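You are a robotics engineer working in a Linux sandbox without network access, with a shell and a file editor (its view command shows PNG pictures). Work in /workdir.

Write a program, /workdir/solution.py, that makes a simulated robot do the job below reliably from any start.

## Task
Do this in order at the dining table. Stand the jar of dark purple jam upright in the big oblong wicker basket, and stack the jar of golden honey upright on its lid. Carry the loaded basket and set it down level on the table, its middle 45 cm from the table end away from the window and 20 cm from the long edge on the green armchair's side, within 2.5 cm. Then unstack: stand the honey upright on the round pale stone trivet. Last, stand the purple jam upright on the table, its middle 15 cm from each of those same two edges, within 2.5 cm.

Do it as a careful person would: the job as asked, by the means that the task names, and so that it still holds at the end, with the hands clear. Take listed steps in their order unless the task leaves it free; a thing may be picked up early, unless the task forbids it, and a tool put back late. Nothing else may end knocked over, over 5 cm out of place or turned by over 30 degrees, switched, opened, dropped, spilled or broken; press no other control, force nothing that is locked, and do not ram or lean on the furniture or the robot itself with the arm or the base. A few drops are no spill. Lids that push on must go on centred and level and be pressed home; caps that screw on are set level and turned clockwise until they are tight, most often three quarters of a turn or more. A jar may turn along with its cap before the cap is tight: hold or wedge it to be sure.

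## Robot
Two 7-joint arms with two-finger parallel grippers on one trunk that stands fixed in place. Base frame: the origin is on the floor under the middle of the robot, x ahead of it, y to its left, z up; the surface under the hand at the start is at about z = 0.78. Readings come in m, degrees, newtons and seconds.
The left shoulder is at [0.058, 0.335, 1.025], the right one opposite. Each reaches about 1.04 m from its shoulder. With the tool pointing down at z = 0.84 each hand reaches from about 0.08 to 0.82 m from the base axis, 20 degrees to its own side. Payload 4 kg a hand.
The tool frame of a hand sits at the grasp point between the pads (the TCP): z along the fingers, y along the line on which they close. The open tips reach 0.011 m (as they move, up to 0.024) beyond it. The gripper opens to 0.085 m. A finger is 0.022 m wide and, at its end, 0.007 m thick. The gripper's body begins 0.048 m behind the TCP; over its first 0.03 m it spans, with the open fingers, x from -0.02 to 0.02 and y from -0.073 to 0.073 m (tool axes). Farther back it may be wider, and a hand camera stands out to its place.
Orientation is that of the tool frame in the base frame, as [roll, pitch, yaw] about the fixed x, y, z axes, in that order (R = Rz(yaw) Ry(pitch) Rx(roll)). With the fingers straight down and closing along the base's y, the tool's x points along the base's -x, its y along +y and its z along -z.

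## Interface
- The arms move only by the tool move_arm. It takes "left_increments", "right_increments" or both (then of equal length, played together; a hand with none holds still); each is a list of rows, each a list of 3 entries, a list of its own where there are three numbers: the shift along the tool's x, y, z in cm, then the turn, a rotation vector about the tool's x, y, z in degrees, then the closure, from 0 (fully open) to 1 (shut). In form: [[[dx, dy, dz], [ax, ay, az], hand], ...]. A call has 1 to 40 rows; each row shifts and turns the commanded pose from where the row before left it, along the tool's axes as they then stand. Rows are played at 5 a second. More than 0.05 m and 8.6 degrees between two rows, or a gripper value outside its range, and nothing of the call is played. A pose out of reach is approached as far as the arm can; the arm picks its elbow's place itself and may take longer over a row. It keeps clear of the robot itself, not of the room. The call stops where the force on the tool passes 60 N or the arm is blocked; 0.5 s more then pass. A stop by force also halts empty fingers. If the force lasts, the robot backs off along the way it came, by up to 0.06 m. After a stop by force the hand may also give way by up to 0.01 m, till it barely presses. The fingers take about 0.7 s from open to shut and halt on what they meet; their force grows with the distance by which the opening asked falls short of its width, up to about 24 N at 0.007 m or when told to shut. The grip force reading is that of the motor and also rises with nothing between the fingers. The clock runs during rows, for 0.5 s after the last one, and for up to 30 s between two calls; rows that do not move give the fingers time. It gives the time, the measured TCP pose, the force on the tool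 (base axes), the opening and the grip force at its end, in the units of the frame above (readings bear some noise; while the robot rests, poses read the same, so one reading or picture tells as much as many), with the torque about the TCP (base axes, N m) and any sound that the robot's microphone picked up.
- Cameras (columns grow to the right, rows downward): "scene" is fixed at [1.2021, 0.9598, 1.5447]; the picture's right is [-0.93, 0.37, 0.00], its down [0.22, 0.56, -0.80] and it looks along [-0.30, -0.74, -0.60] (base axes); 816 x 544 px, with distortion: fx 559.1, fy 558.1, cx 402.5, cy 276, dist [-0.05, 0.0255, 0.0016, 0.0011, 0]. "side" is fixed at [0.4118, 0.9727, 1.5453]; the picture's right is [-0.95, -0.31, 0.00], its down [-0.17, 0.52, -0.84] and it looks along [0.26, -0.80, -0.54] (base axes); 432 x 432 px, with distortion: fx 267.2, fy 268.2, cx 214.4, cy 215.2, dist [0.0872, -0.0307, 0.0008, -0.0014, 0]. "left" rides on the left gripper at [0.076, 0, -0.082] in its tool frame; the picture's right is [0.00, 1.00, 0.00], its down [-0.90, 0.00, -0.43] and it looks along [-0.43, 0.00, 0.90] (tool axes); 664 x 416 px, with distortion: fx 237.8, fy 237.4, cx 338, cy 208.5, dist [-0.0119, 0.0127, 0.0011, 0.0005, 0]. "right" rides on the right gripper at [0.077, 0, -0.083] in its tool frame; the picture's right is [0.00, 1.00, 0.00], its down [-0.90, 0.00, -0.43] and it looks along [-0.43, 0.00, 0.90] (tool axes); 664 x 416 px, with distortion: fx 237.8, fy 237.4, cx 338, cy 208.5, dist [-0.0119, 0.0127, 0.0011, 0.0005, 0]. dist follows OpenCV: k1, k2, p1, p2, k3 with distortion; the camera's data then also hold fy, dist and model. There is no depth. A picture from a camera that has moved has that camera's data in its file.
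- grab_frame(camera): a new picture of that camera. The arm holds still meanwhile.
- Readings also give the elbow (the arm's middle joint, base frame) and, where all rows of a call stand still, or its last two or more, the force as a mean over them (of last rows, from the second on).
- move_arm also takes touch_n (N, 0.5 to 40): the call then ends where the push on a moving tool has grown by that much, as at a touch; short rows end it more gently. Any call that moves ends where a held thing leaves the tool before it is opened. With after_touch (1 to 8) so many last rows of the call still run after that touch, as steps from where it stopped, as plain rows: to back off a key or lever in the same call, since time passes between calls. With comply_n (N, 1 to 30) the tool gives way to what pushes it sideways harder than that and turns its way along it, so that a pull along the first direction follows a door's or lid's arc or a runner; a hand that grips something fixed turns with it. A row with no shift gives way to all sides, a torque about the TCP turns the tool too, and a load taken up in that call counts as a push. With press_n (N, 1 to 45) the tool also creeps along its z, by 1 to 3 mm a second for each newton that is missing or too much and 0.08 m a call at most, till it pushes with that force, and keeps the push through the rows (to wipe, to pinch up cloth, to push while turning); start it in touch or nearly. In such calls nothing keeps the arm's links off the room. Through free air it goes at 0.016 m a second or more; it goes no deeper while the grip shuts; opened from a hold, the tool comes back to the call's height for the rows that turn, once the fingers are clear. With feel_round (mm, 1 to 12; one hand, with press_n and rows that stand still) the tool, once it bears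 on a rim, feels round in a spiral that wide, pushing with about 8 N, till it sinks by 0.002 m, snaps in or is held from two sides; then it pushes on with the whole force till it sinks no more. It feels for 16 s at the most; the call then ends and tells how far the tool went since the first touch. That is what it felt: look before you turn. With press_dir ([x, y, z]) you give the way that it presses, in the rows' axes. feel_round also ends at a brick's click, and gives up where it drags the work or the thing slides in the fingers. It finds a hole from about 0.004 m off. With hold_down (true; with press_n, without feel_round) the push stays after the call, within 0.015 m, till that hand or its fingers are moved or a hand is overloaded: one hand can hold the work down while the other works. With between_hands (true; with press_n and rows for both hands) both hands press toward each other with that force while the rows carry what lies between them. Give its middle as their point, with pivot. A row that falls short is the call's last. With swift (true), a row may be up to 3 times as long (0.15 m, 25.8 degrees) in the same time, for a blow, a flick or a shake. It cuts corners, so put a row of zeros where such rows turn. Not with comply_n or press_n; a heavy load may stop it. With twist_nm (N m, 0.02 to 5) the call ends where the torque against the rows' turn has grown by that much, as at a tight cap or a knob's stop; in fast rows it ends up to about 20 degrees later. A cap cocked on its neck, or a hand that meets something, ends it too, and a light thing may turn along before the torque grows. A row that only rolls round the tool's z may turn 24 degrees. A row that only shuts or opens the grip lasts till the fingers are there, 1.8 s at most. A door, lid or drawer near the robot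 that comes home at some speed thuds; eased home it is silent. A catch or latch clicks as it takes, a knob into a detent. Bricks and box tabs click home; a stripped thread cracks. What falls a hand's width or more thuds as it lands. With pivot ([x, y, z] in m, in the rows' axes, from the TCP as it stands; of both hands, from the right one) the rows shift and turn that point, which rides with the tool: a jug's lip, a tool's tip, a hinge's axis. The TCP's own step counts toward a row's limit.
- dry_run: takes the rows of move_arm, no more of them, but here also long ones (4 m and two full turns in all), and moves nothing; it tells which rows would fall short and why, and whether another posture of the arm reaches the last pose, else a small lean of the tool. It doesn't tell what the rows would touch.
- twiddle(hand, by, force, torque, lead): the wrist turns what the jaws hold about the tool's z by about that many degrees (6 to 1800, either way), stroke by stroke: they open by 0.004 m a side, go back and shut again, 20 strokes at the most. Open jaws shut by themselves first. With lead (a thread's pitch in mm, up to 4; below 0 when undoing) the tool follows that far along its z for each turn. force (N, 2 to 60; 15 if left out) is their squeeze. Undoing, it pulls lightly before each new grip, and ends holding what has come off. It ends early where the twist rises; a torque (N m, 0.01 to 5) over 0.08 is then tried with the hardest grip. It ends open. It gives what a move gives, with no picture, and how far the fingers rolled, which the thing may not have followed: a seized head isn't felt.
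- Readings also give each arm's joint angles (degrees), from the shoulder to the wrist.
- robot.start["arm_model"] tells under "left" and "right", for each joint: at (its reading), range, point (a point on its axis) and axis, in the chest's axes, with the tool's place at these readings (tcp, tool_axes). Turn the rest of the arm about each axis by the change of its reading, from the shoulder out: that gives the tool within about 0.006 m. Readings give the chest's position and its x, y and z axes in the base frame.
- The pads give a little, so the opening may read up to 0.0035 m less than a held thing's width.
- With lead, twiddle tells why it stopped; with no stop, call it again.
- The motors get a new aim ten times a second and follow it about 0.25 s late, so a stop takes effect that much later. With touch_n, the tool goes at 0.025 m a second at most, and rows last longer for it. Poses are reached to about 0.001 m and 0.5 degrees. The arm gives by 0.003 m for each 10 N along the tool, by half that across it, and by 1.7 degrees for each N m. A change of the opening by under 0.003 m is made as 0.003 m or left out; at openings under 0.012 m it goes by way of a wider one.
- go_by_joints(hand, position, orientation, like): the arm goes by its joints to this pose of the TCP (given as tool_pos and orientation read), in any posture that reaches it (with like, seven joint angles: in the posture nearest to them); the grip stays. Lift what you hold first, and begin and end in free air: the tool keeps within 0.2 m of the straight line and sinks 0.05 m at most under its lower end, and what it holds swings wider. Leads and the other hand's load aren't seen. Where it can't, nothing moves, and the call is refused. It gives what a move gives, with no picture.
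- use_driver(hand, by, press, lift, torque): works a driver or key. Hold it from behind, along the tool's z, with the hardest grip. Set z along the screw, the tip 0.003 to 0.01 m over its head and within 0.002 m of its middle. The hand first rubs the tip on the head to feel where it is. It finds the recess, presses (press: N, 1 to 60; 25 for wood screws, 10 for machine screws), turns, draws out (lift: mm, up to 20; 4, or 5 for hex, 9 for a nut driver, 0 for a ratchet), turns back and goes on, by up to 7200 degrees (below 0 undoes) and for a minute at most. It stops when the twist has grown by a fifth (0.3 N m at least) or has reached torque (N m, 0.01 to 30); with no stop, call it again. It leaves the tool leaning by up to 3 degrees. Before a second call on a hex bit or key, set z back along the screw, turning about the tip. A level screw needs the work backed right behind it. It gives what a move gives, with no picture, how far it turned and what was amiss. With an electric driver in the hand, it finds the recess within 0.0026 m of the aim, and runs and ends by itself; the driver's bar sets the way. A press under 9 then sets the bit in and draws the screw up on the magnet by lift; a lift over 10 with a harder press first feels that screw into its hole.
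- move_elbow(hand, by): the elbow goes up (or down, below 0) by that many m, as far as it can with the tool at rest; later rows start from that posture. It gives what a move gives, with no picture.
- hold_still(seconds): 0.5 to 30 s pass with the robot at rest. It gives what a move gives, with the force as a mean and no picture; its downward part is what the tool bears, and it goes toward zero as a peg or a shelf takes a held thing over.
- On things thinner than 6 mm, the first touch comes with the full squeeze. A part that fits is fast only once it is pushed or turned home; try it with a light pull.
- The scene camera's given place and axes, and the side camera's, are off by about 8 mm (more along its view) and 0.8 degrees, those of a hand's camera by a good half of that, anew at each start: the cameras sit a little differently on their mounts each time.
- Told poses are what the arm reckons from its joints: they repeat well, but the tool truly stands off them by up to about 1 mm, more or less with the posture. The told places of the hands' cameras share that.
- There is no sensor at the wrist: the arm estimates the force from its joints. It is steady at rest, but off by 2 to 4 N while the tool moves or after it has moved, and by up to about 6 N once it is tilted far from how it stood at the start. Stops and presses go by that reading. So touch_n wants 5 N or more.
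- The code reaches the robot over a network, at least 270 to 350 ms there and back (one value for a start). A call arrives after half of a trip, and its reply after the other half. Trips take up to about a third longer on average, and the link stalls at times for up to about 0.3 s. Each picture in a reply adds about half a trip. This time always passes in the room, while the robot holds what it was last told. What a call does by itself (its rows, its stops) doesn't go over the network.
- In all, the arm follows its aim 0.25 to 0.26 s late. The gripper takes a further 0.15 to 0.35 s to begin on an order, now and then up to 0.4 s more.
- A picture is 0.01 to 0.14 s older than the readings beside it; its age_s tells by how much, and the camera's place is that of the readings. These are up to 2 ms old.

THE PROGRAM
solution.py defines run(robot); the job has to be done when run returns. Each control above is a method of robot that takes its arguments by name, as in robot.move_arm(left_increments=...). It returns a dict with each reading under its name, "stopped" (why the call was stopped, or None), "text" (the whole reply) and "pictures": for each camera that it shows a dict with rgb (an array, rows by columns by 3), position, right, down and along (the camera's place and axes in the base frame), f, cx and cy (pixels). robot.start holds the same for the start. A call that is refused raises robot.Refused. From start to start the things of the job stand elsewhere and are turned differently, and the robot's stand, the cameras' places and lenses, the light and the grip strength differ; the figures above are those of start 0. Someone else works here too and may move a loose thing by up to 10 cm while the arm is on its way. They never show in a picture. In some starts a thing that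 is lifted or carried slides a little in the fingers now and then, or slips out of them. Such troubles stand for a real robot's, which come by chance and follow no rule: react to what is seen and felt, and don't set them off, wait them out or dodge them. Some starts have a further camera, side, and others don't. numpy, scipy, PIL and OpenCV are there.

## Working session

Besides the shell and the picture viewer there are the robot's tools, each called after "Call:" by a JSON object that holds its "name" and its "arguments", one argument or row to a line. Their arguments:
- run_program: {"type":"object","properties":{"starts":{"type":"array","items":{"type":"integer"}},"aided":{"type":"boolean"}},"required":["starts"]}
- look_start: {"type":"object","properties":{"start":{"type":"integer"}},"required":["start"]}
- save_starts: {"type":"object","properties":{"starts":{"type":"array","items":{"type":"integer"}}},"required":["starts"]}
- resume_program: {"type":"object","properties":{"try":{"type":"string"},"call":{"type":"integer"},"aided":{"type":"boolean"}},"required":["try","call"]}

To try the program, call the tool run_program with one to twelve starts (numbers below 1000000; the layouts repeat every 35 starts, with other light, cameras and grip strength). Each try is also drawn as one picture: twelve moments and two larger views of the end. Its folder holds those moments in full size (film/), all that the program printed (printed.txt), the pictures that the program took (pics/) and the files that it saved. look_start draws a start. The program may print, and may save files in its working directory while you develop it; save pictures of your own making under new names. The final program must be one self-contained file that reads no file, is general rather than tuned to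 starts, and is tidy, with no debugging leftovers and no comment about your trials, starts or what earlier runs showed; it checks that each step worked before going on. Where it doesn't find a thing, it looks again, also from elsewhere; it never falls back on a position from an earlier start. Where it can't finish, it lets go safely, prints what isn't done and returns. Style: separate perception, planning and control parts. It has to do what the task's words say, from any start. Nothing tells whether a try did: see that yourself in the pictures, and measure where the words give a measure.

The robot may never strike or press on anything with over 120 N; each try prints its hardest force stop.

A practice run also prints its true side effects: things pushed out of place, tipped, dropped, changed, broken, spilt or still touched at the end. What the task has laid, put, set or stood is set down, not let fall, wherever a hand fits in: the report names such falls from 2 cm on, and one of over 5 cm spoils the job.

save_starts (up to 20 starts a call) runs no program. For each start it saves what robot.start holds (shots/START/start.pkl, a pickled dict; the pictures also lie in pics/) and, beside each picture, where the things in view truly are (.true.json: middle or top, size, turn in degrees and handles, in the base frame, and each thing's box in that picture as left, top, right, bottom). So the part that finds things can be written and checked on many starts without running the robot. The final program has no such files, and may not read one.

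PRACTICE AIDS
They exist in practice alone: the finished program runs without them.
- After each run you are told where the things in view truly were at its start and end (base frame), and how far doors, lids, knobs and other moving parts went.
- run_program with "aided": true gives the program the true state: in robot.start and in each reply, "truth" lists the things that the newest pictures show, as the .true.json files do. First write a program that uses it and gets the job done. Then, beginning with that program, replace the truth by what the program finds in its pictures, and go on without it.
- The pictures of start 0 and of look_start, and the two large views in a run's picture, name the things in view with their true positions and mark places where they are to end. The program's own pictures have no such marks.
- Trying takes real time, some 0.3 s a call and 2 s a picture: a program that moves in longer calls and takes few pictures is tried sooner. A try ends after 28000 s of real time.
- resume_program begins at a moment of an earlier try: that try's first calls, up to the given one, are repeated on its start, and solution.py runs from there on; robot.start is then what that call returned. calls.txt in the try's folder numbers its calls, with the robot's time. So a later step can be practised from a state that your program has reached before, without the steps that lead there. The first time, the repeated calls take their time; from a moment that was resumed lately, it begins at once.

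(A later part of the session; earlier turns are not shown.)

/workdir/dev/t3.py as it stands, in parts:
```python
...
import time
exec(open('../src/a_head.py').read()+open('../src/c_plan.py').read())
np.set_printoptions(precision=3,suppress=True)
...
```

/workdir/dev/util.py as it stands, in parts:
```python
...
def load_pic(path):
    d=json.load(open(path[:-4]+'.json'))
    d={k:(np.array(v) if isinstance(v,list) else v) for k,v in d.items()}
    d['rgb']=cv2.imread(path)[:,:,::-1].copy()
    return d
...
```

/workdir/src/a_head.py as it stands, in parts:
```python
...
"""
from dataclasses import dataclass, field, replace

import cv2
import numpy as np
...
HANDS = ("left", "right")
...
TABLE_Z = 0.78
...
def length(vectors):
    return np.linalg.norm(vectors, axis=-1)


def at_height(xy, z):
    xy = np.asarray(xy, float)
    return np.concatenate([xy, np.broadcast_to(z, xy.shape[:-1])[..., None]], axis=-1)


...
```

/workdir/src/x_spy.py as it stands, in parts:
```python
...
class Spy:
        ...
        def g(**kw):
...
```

View /workdir/tmp/a.png

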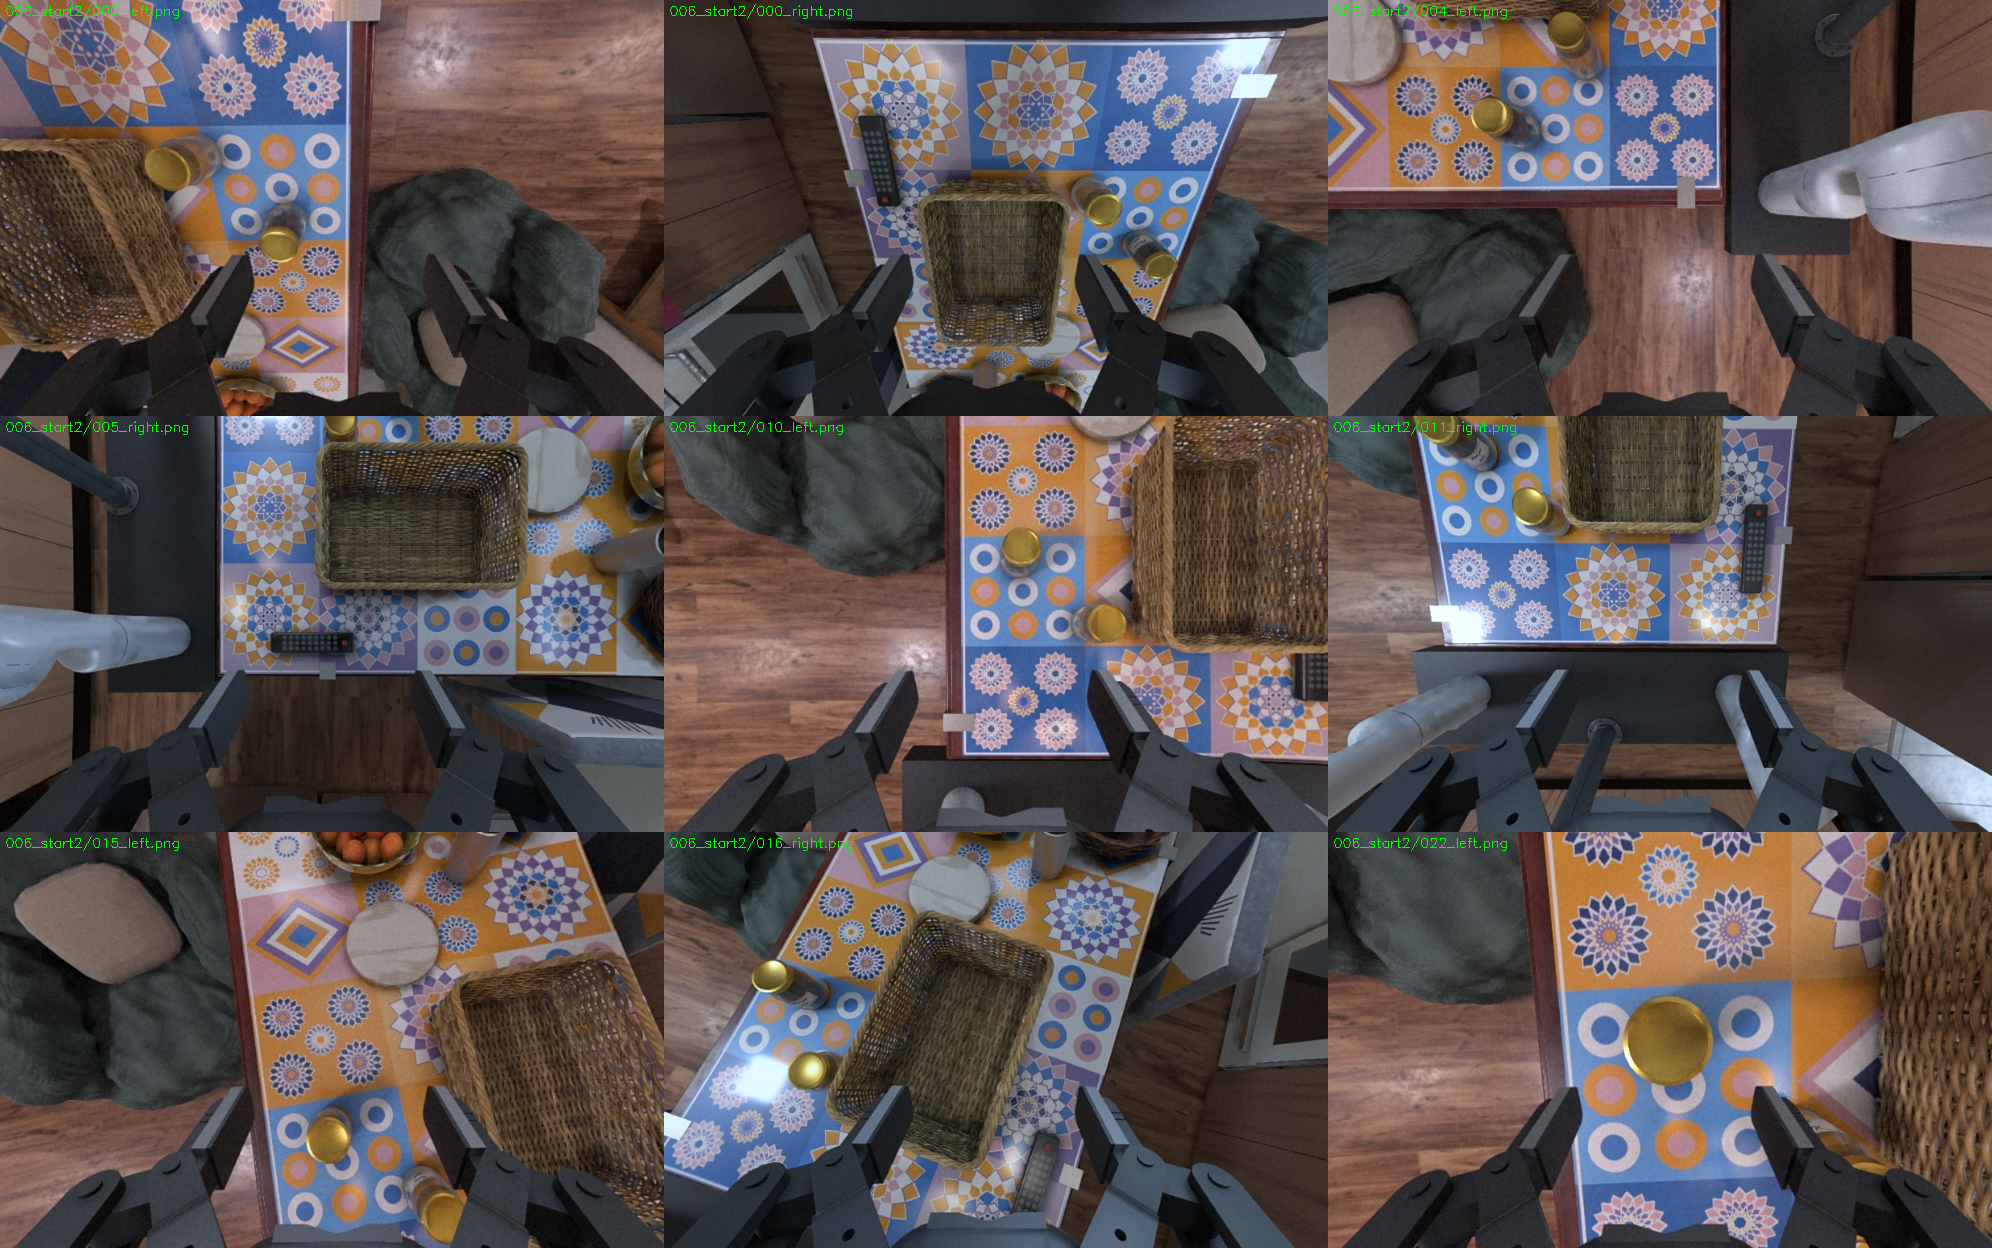

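View /workdir/tmp/b.png

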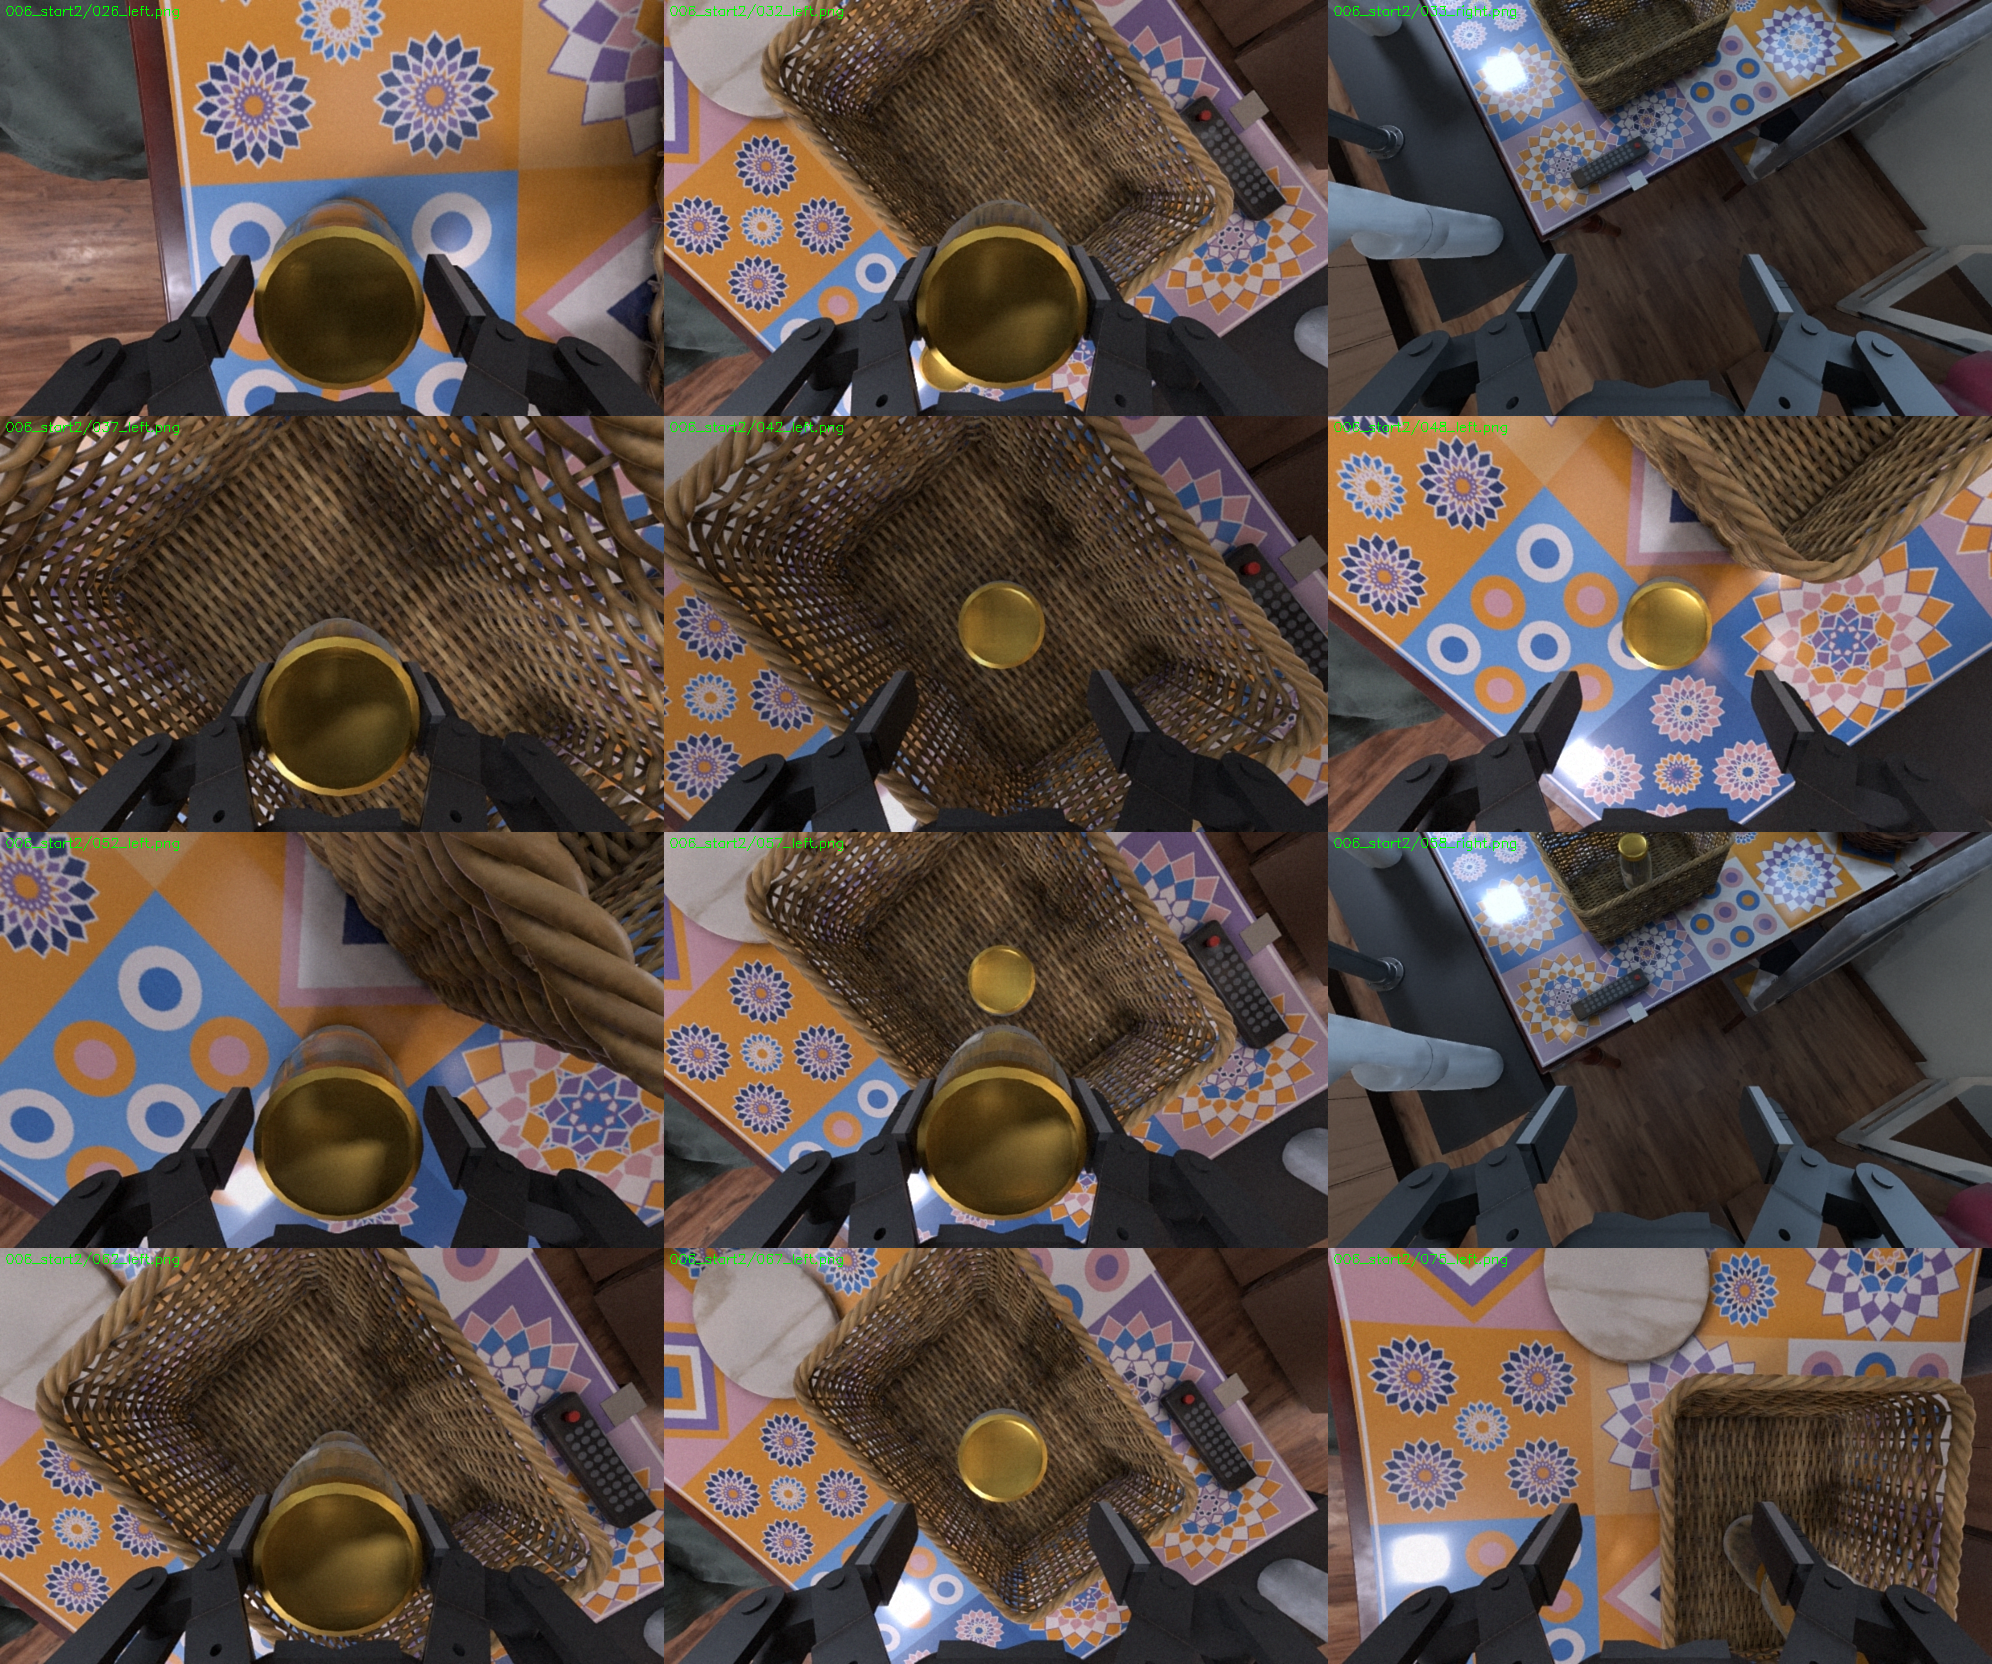

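```bash
cd /workdir; cat > dev/data.py <<'EOF'
import glob,json,os,re,sys,numpy as np,cv2,types
sys.path.insert(0,'/workdir/dev')
from util import load_pic
np.set_printoptions(precision=4,suppress=True,linewidth=200)
def build(parts=('a_head','b_see')):
    m=types.ModuleType('sol'); sys.modules['sol']=m
    exec(compile(''.join(open(f'/workdir/src/{p}.py').read() for p in parts),'sol','exec'),m.__dict__)
    return m
RUNS=sorted(glob.glob('/workdir/runs/00[56]_*'))
def load_run(d):
    """list of dicts: pic, hand, tag, truth, corner, gap, file"""
    log=[json.loads(l) for l in open(d+'/log.jsonl')]
    files=[f for f in sorted(glob.glob(d+'/pics/*.png')) if not os.path.basename(f).startswith('000')]
    out=[]
    for h in('left','right'):
        out.append(dict(file=f'{d}/pics/000_{h}.png',hand=h,tag='start',truth=log[5]['truth'],corner=log[0]['corner'],gap=0.085,reading=None))
    for f,l in zip(files,log):
        assert l['hand'] in os.path.basename(f),(f,l['hand'])
        out.append(dict(file=f,hand=l['hand'],tag=l['tag'],truth=l['truth'],corner=l['corner'],gap=l['reading'][l['hand']+'_finger_gap'],reading=l['reading']))
    return out
EOF
python - <<'EOF'
import sys; sys.path.insert(0,'/workdir/dev')
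from data import *
from scipy.spatial.transform import Rotation as R
for d in RUNS:
    r=load_run(d); p=load_pic(r[3]['file']); q=load_pic(r[2]['file'])
    out=[]
    for e in (r[2],r[3]):
        p=load_pic(e['file']); h=e['hand']
        T=R.from_euler('xyz',e['reading'][h+'_orientation'],degrees=True).as_matrix()
        out+= [np.round(T.T@(p['position']-e['reading'][h+'_tool_pos']),4),np.round(T.T@p['along'],3),p['f'],p['cx'],p['cy'],p['rgb'].shape[:2]]
    print(d[-12:],len(r),*out)
EOF
```

```text
s/005_start1 36 [ 0.0758  0.     -0.0834] [-0.432  0.     0.902] 237.8 338.0 208.5 (416, 664) [ 0.0771  0.     -0.0833] [-0.429 -0.001  0.903] 237.8 338.0 208.5 (416, 664)
/005_start21 36 [ 0.0757  0.0005 -0.0835] [-0.43   0.     0.903] 237.8 338.0 208.5 (416, 664) [ 0.0776  0.     -0.0829] [-0.432 -0.001  0.902] 237.8 338.0 208.5 (416, 664)
/005_start23 29 [ 0.0764 -0.0012 -0.0831] [-0.431 -0.     0.902] 237.8 338.0 208.5 (416, 664) [ 0.0768  0.0002 -0.0831] [-0.431 -0.001  0.902] 237.8 338.0 208.5 (416, 664)
/006_start10 40 [ 0.0768  0.0011 -0.0827] [-0.431 -0.001  0.903] 237.8 338.0 208.5 (416, 664) [ 0.0771 -0.0003 -0.0832] [-0.431  0.001  0.902] 237.8 338.0 208.5 (416, 664)
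/006_start14 32 [ 0.076   0.0006 -0.0835] [-0.43  -0.     0.903] 237.8 338.0 208.5 (416, 664) [ 0.0772  0.0001 -0.0831] [-0.431  0.     0.902] 237.8 338.0 208.5 (416, 664)
s/006_start2 40 [ 0.0778  0.0005 -0.0824] [-0.43   0.     0.903] 237.8 338.0 208.5 (416, 664) [ 0.0772 -0.0004 -0.0838] [-0.431 -0.001  0.902] 237.8 338.0 208.5 (416, 664)
/006_start20 40 [ 0.0759  0.0001 -0.0831] [-0.432 -0.001  0.902] 237.8 338.0 208.5 (416, 664) [ 0.0775 -0.0001 -0.0827] [-0.43   0.     0.903] 237.8 338.0 208.5 (416, 664)
/006_start23 15 [ 0.0765 -0.0009 -0.0831] [-0.431 -0.     0.902] 237.8 338.0 208.5 (416, 664) [ 0.0771  0.0001 -0.0829] [-0.429 -0.001  0.903] 237.8 338.0 208.5 (416, 664)
s/006_start3 40 [ 0.0757 -0.0008 -0.0831] [-0.43   0.     0.903] 237.8 338.0 208.5 (416, 664) [ 0.0769  0.0005 -0.0837] [-0.432 -0.     0.902] 237.8 338.0 208.5 (416, 664)
s/006_start4 40 [ 0.078  -0.0003 -0.0822] [-0.43   0.001  0.903] 237.8 338.0 208.5 (416, 664) [ 0.077  -0.0001 -0.0833] [-0.431 -0.001  0.902] 237.8 338.0 208.5 (416, 664)
s/006_start5 40 [ 0.0775  0.0008 -0.0825] [-0.43   0.     0.903] 237.8 338.0 208.5 (416, 664) [ 0.0771 -0.0002 -0.0829] [-0.433 -0.001  0.902] 237.8 338.0 208.5 (416, 664)
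s/006_start6 31 [ 0.0765  0.0009 -0.0831] [-0.43  -0.001  0.903] 237.8 338.0 208.5 (416, 664) [ 0.0776  0.0002 -0.083 ] [-0.431  0.001  0.902] 237.8 338.0 208.5 (416, 664)
s/006_start7 26 [ 0.0777 -0.0004 -0.0826] [-0.429 -0.001  0.903] 237.8 338.0 208.5 (416, 664) [ 0.0772  0.0002 -0.0828] [-0.432 -0.     0.902] 237.8 338.0 208.5 (416, 664)
s/006_start8 40 [ 0.0777 -0.0005 -0.0827] [-0.43  -0.001  0.903] 237.8 338.0 208.5 (416, 664) [ 0.0772  0.0001 -0.0832] [-0.431  0.001  0.902] 237.8 338.0 208.5 (416, 664)
s/006_start9 40 [ 0.0757  0.0007 -0.0834] [-0.43  -0.001  0.903] 237.8 338.0 208.5 (416, 664) [ 0.0772 -0.0001 -0.0833] [-0.431  0.002  0.902] 237.8 338.0 208.5 (416, 664)
```

```bash
cd /workdir; cat > src/b_see.py <<'EOF'
# ----------------------------------------------------------------------------
# Perception: pictures and their geometry
# ----------------------------------------------------------------------------

CAMERA_ON_TOOL = np.array([0.076, 0.0, -0.082])
CAMERA_AXES_ON_TOOL = np.array([[0.0, 1.0, 0.0], [-0.902, 0.0, -0.431], [-0.431, 0.0, 0.902]])


class Grid:
    """A square-celled map of a horizontal plane; rows run along x, columns along y."""

    def __init__(self, low, high, cell):
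        self.low, self.cell = np.array(low, float), cell
        axes = [np.arange(start, stop, cell) for start, stop in zip(low, high)]
        self.xy = np.stack(np.meshgrid(*axes, indexing="ij"), axis=-1)

    def place(self, row_and_column):
        return self.low + self.cell * np.asarray(row_and_column)


class View:
    """A hand camera's picture with the camera's pose, corrected for its mount."""

    def __init__(self, picture, hand, gap, mounts):
        self.hand, self.mounts = hand, mounts
        self.rgb = np.asarray(picture["rgb"], np.float32)
        self.told_position = np.array(picture["position"], float)
        self.told_axes = Rotation.from_matrix([picture[axis] for axis in ("right", "down", "along")]).as_matrix()
        self.focal = np.array([picture["f"], picture.get("fy", picture["f"])])
        self.centre = np.array([picture["cx"], picture["cy"]])
        self.distortion = np.array(picture.get("dist", np.zeros(5)), float)
        self.clear = np.ones(self.rgb.shape[:2], np.float32)
        self.hide_gripper(gap)

    def camera(self, mount=None):
        """The camera's place and its axes (rows); a mount is a turn and a shift in those axes."""
        mount = self.mounts[self.hand] if mount is None else mount
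        return (self.told_position + mount[3:] @ self.told_axes,
                Rotation.from_rotvec(mount[:3]).as_matrix() @ self.told_axes)

    @property
    def position(self):
        return self.camera()[0]

    def rays(self, points):
        position, axes = self.camera()
        return (points - position) @ axes.T

    def pixels(self, rays):
        """Column and row for points in the camera's frame; far outside if out of sight."""
        flat = np.clip(rays[..., :2] / np.maximum(rays[..., 2:], 1e-6), -3, 3)
        k1, k2, p1, p2, k3 = self.distortion
        square = np.sum(flat ** 2, axis=-1, keepdims=True)
        radial = 1 + square * (k1 + square * (k2 + square * k3)) + 2 * (flat @ [p2, p1])[..., None]
        inside = (square < 4) & (rays[..., 2:] > 0.01)
        return np.where(inside, (flat * radial + square * [p2, p1]) * self.focal + self.centre, -1e3)

    def sample(self, image, points):
        """The image (this picture's size) read where these points appear."""
        pixels = self.pixels(self.rays(points))
        return ndimage.map_coordinates(image, [pixels[..., 1], pixels[..., 0]], order=1)

    def hide(self, rays, margin=7):
        """Mark the outline of these camera-frame points as not showing the scene."""
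        flat = rays[:, :2] / rays[:, 2:] * self.focal + self.centre
        outline = cv2.convexHull(np.round(flat).astype(np.int32))
        cv2.fillConvexPoly(self.clear, outline, 0)
        cv2.polylines(self.clear, [outline], True, 0, 2 * margin)

    def hide_gripper(self, gap):
        inner, tip = gap / 2, 0.011 + 0.013 * (1 - (gap / 0.085) ** 2)
        finger = [(0.012, inner, tip), (0.012, inner + 0.008, tip),
                  (0.012, inner, tip - 0.04), (0.012, inner + 0.022, tip - 0.04)]
        link = [(0.02, inner + 0.002, tip - 0.04), (0.02, inner + 0.026, tip - 0.04),
                (0.02, inner - 0.018, -0.065), (0.02, 0.073, -0.06)]
        palm = [(0.038, 0.0, -0.072), (0.038, 0.04, -0.072), (0.02, 0.0, -0.08), (0.02, 0.04, -0.08)]
        for part in (finger, link, palm):
            for side in (-1, 1):
                corners = np.concatenate([np.array(part) * [face, side, 1] for face in (-1, 1)])
                self.hide((corners - CAMERA_ON_TOOL) @ CAMERA_AXES_ON_TOOL.T)
EOF
cat > dev/p1.py <<'EOF'
from data import *
S=build()
r=load_run('/workdir/runs/006_start2')
ims=[]
M={'left':np.zeros(6),'right':np.zeros(6)}
for k in (2,3,10,23,24,26):
    e=r[k]; v=S.View(load_pic(e['file']),e['hand'],e['gap'],M)
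    im=(v.rgb**0.7*255**0.3).astype(np.uint8).copy(); im[v.clear==0,1]=np.minimum(im[v.clear==0,1].astype(int)+60,255); ims.append(im[:,:,::-1]); print(e['tag'],e['gap'])
cv2.imwrite('/workdir/tmp/a.png',np.vstack([np.hstack(ims[:3]),np.hstack(ims[3:])]))
EOF
cd dev; python p1.py
```

```text
survey 0.0851
survey 0.0851
peek 0.0656
lifted 0.008
carried 0.008
rim after 0.0851
```

View /workdir/tmp/a.png

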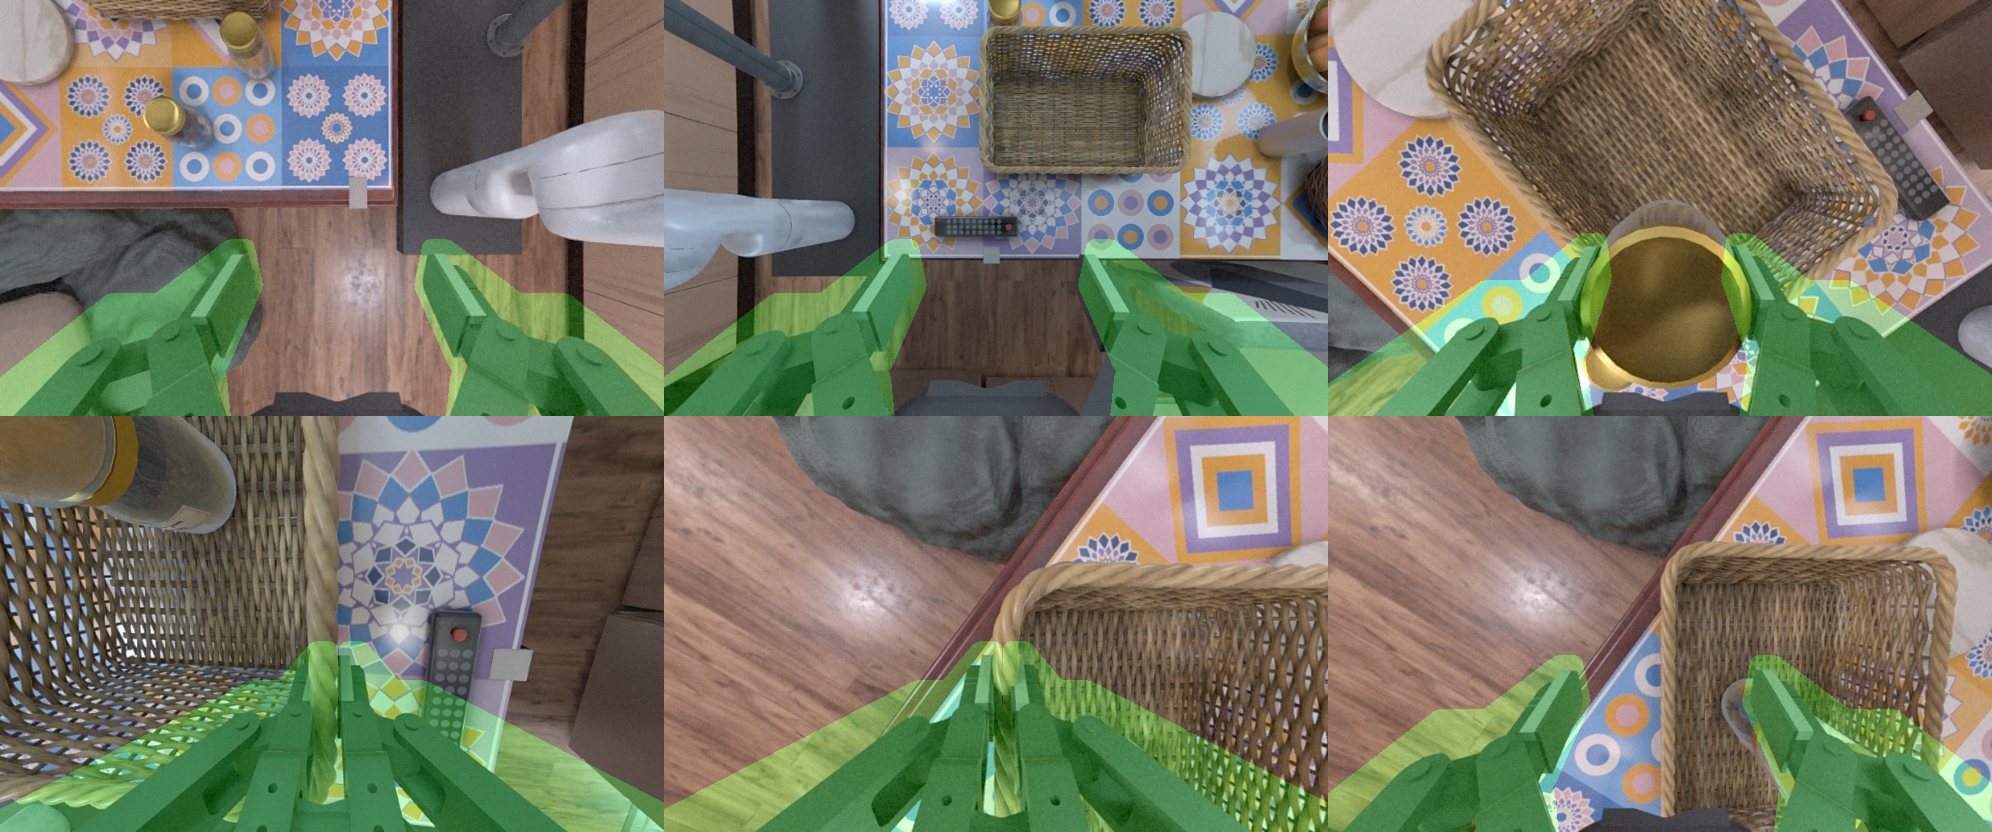

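```bash
cd /workdir; python - <<'EOF'
s=open('src/b_see.py').read()
s=s.replace("""        link = [(0.02, inner + 0.002, tip - 0.04), (0.02, inner + 0.026, tip - 0.04),
                (0.02, inner - 0.018, -0.065), (0.02, 0.073, -0.06)]
        palm = [(0.038, 0.0, -0.072), (0.038, 0.04, -0.072), (0.02, 0.0, -0.08), (0.02, 0.04, -0.08)]
""","""        link = [(0.015, inner, tip - 0.042), (0.015, inner + 0.022, tip - 0.042),
                (0.02, inner - 0.018, -0.065), (0.02, 0.073, -0.06)]
        palm = [(0.03, 0.0, -0.058), (0.03, 0.016, -0.058), (0.03, 0.0, -0.07), (0.03, 0.03, -0.07)]
""")
s+='''

TABLE_AREA = ((0.05, -0.65), (1.25, 0.6))


def local_contrast(image, clear):
    """The image as 8-bit pattern, free of its brightness and shading."""
    blur = lambda values: ndimage.gaussian_filter(values * clear, 8) / (ndimage.gaussian_filter(clear, 8) + 1e-6)
    detail = (image - blur(image)) * clear
    return np.clip(128 + 50 * detail / np.sqrt(blur(detail ** 2) + 25), 0, 255).astype(np.uint8)


def cloth_matches(views):
    """For pairs of views, the camera-frame rays that show the same spots of the table top."""
    grid = Grid(*TABLE_AREA, 0.002)
    points, maps = at_height(grid.xy, TABLE_Z), []
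    for view in views:
        clear = view.sample(view.clear, points) * (length(points - view.position) < 0.8)
        pattern = local_contrast(view.sample(view.rgb.mean(axis=2), points), clear.astype(np.float32))
        maps.append((view, pattern, ndimage.minimum_filter(clear, 21) > 0.9))
    flow = lambda one, other, spots: cv2.calcOpticalFlowPyrLK(one, other, spots, None, winSize=(21, 21), maxLevel=2)
    matches = []
    for (first, one, one_clear), (second, other, other_clear) in combinations(maps, 2):
        spots = cv2.goodFeaturesToTrack(one, 120, 0.05, 12, mask=np.uint8(one_clear & other_clear), blockSize=7)
        if spots is None:
            continue
        found, _, misfit = flow(one, other, spots)
        good = (length(flow(other, one, found)[0] - spots) < 0.5) & (misfit < 22) & (length(found - spots) < 12)
        rays = [view.rays(at_height(grid.place(cells[good][:, ::-1]), TABLE_Z))
                for view, cells in ((first, spots), (second, found))]
        matches.append(((first, rays[0]), (second, rays[1])))
    return matches


def calibrate_mounts(views, mounts):
    """Find how each camera sits on its hand, so that all views agree about the table top."""
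    spread = np.tile([0.008] * 3 + [0.005] * 3, 2)

    def on_table(view, rays, guess):
        position, axes = view.camera(guess.reshape(2, 6)[HANDS.index(view.hand)])
        rays = rays @ axes
        return position[:2] + rays[:, :2] * (TABLE_Z - position[2]) / rays[:, 2:]

    def disagreement(guess):
        gaps = [(on_table(*one, guess) - on_table(*other, guess)).ravel() / 0.001 for one, other in matches]
        return np.concatenate(gaps + [guess / spread])

    for _ in range(2):
        matches = cloth_matches(views)
        fit = least_squares(disagreement, np.concatenate([mounts[hand] for hand in HANDS]),
                            x_scale=spread, loss="cauchy")
        mounts.update(zip(HANDS, fit.x.reshape(2, 6)))
    return fit
'''
open('src/b_see.py','w').write(s)
h=open('src/a_head.py').read()
h=h.replace("from dataclasses import dataclass, field, replace\n","from dataclasses import dataclass, field, replace\nfrom itertools import combinations\n")
open('src/a_head.py','w').write(h)
EOF
cat > dev/p2.py <<'EOF'
from data import *
import time,pickle
S=build()
out={}
for d in RUNS:
    r=load_run(d); M={'left':np.zeros(6),'right':np.zeros(6)}
    V=[S.View(load_pic(e['file']),e['hand'],e['gap'],M) for e in r[:8]]
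    t=time.time(); fit=S.calibrate_mounts(V,M); res=np.abs(fit.fun)
    out[d]=M
    print(d[-12:],len(res),'med %.2f in2 %.2f'%(np.median(res),np.mean(res<2)),*[np.r_[np.degrees(M[h][:3]),M[h][3:]*1000].round(2) for h in M],round(time.time()-t,1))
pickle.dump(out,open('/workdir/tmp/mounts.pkl','wb'))
EOF
cd dev; python p2.py
```

```text
s/005_start1 2838 med 0.33 in2 0.99 [ 0.05  0.33 -0.13 -2.53  1.26 -6.22] [ 0.14 -0.17  0.21  2.5   3.79 11.61] 3.1
/005_start21 3418 med 0.34 in2 0.98 [ 0.28  0.24 -0.56  4.07 -0.69  0.04] [ 0.13  0.02 -0.04  2.44  2.48 -7.2 ] 2.9
/005_start23 2378 med 0.48 in2 0.96 [-0.17 -0.16 -0.31  2.29 -1.24  9.52] [-0.03  0.29 -0.08 -3.12 -0.63  4.32] 2.8
/006_start10 2578 med 0.64 in2 0.94 [-0.45  0.32  0.62  0.    2.87  9.1 ] [ 0.12 -0.3   0.06  0.67  5.12  3.07] 2.9
/006_start14 2624 med 0.40 in2 0.97 [-0.38  0.14  0.18  0.47 -2.19 -4.59] [-0.25  0.17 -0.33  6.18  1.51 -8.72] 2.8
s/006_start2 2932 med 0.41 in2 0.99 [-0.14  0.5  -0.35  2.26  0.1   0.93] [-0.18 -0.24  0.27  4.14 -1.98 -2.98] 2.8
/006_start20 2420 med 0.35 in2 0.97 [ 0.38  0.02 -0.07 -2.8   0.94  3.09] [ 0.76 -0.42 -0.24  4.41 -2.43  0.67] 2.7
/006_start23 2440 med 0.46 in2 0.96 [-0.17 -0.17 -0.31  2.26 -1.26  9.64] [-0.03  0.27 -0.07 -3.11 -0.57  4.4 ] 2.8
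s/006_start3 2558 med 0.39 in2 0.97 [ 0.07  0.22  0.01 -2.67  1.81  0.11] [-0.47  0.53  0.01  2.47  2.68  0.22] 2.7
s/006_start4 2554 med 0.56 in2 0.89 [-0.05 -0.5   0.35  4.78  1.67  1.33] [-0.54 -0.28  0.02  1.35  3.24 -5.43] 2.6
s/006_start5 2804 med 0.58 in2 0.85 [0.25 0.53 0.36 3.75 2.93 4.18] [ 0.26  0.39 -0.07  0.46  0.99 -2.95] 2.6
s/006_start6 3150 med 0.27 in2 0.99 [ 0.21 -0.64  0.    0.13 -0.33  8.57] [-0.15  0.39  0.49  1.65  0.21  2.95] 2.5
s/006_start7 2814 med 0.26 in2 0.98 [-0.2  -0.19  0.28  1.4  -3.86 -3.65] [-0.33  0.07  0.27 -5.57  1.59  4.62] 2.6
s/006_start8 2428 med 0.37 in2 0.97 [-0.09 -0.07  0.31  4.04  1.41 -0.12] [-0.02 -0.33 -0.01 -1.49 -0.36  1.34] 2.7
s/006_start9 2322 med 0.78 in2 0.78 [ 0.19 -0.18  0.45  3.41  0.14  5.91] [-0.15  0.52  0.09  0.66  0.88  0.08] 2.8
```

```bash
cd /workdir; cat > dev/p3.py <<'EOF'
from data import *
import time,pickle
from scipy.optimize import least_squares
S=build()
MM=pickle.load(open('/workdir/tmp/mounts.pkl','rb'))
for d in RUNS:
    r=load_run(d); M=MM[d]
    V=[S.View(load_pic(e['file']),e['hand'],e['gap'],M) for e in r[:8]]
    matches=S.cloth_matches(V)
    def on(view,rays,g,mode):
        k=S.HANDS.index(view.hand); m=g[:12].reshape(2,6)[k].copy(); z=0.78; rays=rays.copy()
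        if 'f' in mode: rays[:,:2]*=1+g[12+k]
        if 'z' in mode: z+=g[14]
        if 'k' in mode: rays[:,:2]*=1+g[15+k]*np.sum((rays[:,:2]/rays[:,2:])**2,axis=1,keepdims=True)
        p,a=view.camera(m); rays=rays@a
        return p[:2]+rays[:,:2]*(z-p[2])/rays[:,2:]
    line=d[-12:]
    for mode in ('','z','f','fzk'):
        sp=np.r_[np.tile([0.008]*3+[0.005]*3,2),.02,.02,.005,.02,.02]
        fit=least_squares(lambda g:np.concatenate([(on(*a,g,mode)-on(*b,g,mode)).ravel()/0.001 for a,b in matches]+[g/sp]),np.r_[M['left'],M['right'],0,0,0,0,0],x_scale=sp,loss='cauchy')
        line+=f"  {mode}: {np.median(np.abs(fit.fun)):.2f} {(fit.x[12:]*1000).round(1)[fit.x[12:]!=0]}"
    print(line)
    if d.endswith(('t9','t5','t4')):
        for a,b in matches:
            if len(a[1])>15: print('    ',V.index(a[0]),V.index(b[0]),len(a[1]),(np.median(on(*a,fit.x,mode)-on(*b,fit.x,mode),axis=0)*1000).round(1),end=';')
        print()
EOF
cd dev; python p3.py
```

```text
s/005_start1  : 0.32 []  z: 0.28 [-1.2]  f: 0.31 [ 2.9 -2. ]  fzk: 0.25 [-1.9 -3.2 -1.2  0.7 -1.6]
/005_start21  : 0.34 []  z: 0.34 [-0.  -1.1]  f: 0.29 [13.3 -2. ]  fzk: 0.30 [10.6 -1.9 -0.8 -0.2  0.6]
/005_start23  : 0.47 []  z: 0.39 [1.9]  f: 0.48 [-4.9  1.5]  fzk: 0.38 [ 0.9  1.8  1.9 -0.5 -1.3]
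/006_start10  : 0.64 []  z: 0.65 [1.4]  f: 0.64 [ 2.8 -6.1]  fzk: 0.56 [ 3.5 -5.4  1.3  2.7  1.3]
/006_start14  : 0.40 []  z: 0.32 [-1.8]  f: 0.38 [ 2.6 -4.4]  fzk: 0.31 [ 0.2 -6.6 -1.8 -0.4 -0.8]
s/006_start2  : 0.41 []  z: 0.38 [1.2]  f: 0.36 [ 7.7 -5. ]  fzk: 0.32 [10.  -2.5  1.5 -0.1  1.7]
/006_start20  : 0.35 []  z: 0.32 [-1.2]  f: 0.36 [-5.4  3.9]  fzk: 0.31 [-8.   3.7 -1.4 -0.1 -0.1]
/006_start23  : 0.46 []  z: 0.40 [1.4]  f: 0.45 [-4.6  2.7]  fzk: 0.37 [-0.8  2.7  1.3 -1.  -1.1]
s/006_start3  : 0.39 []  z: 0.32 [ 0.  -1.7]  f: 0.38 [-0.3 -3.6]  fzk: 0.32 [-1.5 -4.  -1.8 -0.6  0.3]
s/006_start4  : 0.56 []  z: 0.56 [1.3]  f: 0.52 [-20.9   1.6]  fzk: 0.49 [-13.4   2.3   1.    2.2  -1.8]
     0 1 19 [ 1.1 -3. ];     0 2 59 [ 0.7 -3.1];     0 4 45 [-0.1 -3.4];     0 6 32 [ 0.3 -2.5];     0 7 23 [ 0.5 -3.6];     1 2 27 [-0.5 -0. ];     1 3 41 [-0.6  0.6];     1 4 38 [-0.7 -0.3];     1 5 42 [0.2 0.3];     1 6 59 [-0.4  0.3];     1 7 41 [-0.4 -0.4];     2 3 19 [0.1 0.3];     2 4 73 [-0.8 -0.1];     2 5 17 [0.5 0.5];     2 6 40 [-0.4  0.8];     2 7 43 [ 0.1 -0.4];     3 4 41 [ 0.2 -0.8];     3 5 55 [ 0.4 -0.1];     3 6 100 [0.5 0. ];     3 7 94 [ 0.2 -0.7];     4 5 27 [0.4 1.3];     4 6 82 [0.2 0.7];     4 7 64 [ 0.1 -0.2];     5 6 29 [-0.1  0. ];     5 7 47 [-0.  -0.4];     6 7 97 [-0.1 -0.8];
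s/006_start5  : 0.58 []  z: 0.62 [-0.   1.7]  f: 0.53 [-7.3  7.5]  fzk: 0.55 [-1.9  6.4  1.3 -2.   0.4]
     0 1 36 [-0.4 -2.6];     0 2 89 [-0.1 -3.1];     0 3 34 [-0.4 -2.4];     0 4 72 [-0.1 -2.3];     0 5 43 [-0.2 -1.6];     0 6 53 [-0.6 -2.7];     0 7 47 [-0.  -3.4];     1 2 44 [ 0.3 -0.3];     1 3 35 [-0.1  0.7];     1 4 34 [0.2 1. ];     1 5 47 [0.2 0.9];     1 6 47 [-0.5  0.9];     1 7 37 [-0.  -0.1];     2 3 35 [-0.3  0.8];     2 4 83 [0.  1.1];     2 5 54 [-0.1  1.2];     2 6 40 [-0.2  0.7];     2 7 51 [ 0.2 -0. ];     3 4 38 [0.5 0.5];     3 5 38 [0.  0.7];     3 6 77 [-0.3  0.3];     3 7 77 [ 0.2 -0.6];     4 5 26 [0.1 0. ];     4 6 72 [-0.5 -0.3];     4 7 65 [-0.  -1.1];     5 7 30 [-0. -1.];     6 7 86 [ 0.5 -0.9];
s/006_start6  : 0.27 []  z: 0.26 [0.6]  f: 0.27 [-0.8 -1.1]  fzk: 0.26 [ 0.7 -0.2  0.6  0.2 -0.4]
s/006_start7  : 0.26 []  z: 0.22 [1.5]  f: 0.26 [-5.   2.4]  fzk: 0.21 [-1.7  3.3  1.4 -0.6  0.4]
s/006_start8  : 0.36 []  z: 0.32 [1.2]  f: 0.37 [-5.5 -1.2]  fzk: 0.32 [-2.   0.7  1.1 -0.8  0.6]
s/006_start9  : 0.77 []  z: 0.69 [-4.9]  f: 0.70 [ 10.4 -11. ]  fzk: 0.70 [  6.2 -11.8  -4.7  -1.2  11.8]
     0 1 24 [-0.8 -0.8];     0 2 77 [-0.  0.];     0 4 45 [-0.1 -1.3];     0 5 32 [-0.6 -0.6];     0 6 39 [0.2 0.3];     0 7 39 [-0.7  1. ];     1 2 30 [1.  0.3];     1 3 22 [ 3.8 -0.4];     1 4 21 [ 0.9 -0.4];     1 5 43 [ 0.3 -1.1];     1 6 35 [1.9 0.6];     1 7 35 [1.  0.3];     2 3 16 [-0.1  1.3];     2 4 88 [-0.2 -0.9];     2 5 59 [-1.1 -0.2];     2 6 41 [0.4 0.7];     2 7 55 [-0.4  1.2];     3 4 16 [-0.6 -2.2];     3 5 50 [-1.1 -1.7];     3 6 45 [-0.8  0.2];     3 7 55 [-1.6  0. ];     4 5 40 [-0.7  0.5];     4 6 55 [0.5 1.6];     4 7 47 [-0.1  2.1];     5 7 47 [0.9 1.4];     6 7 78 [-0.6 -0. ];
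```

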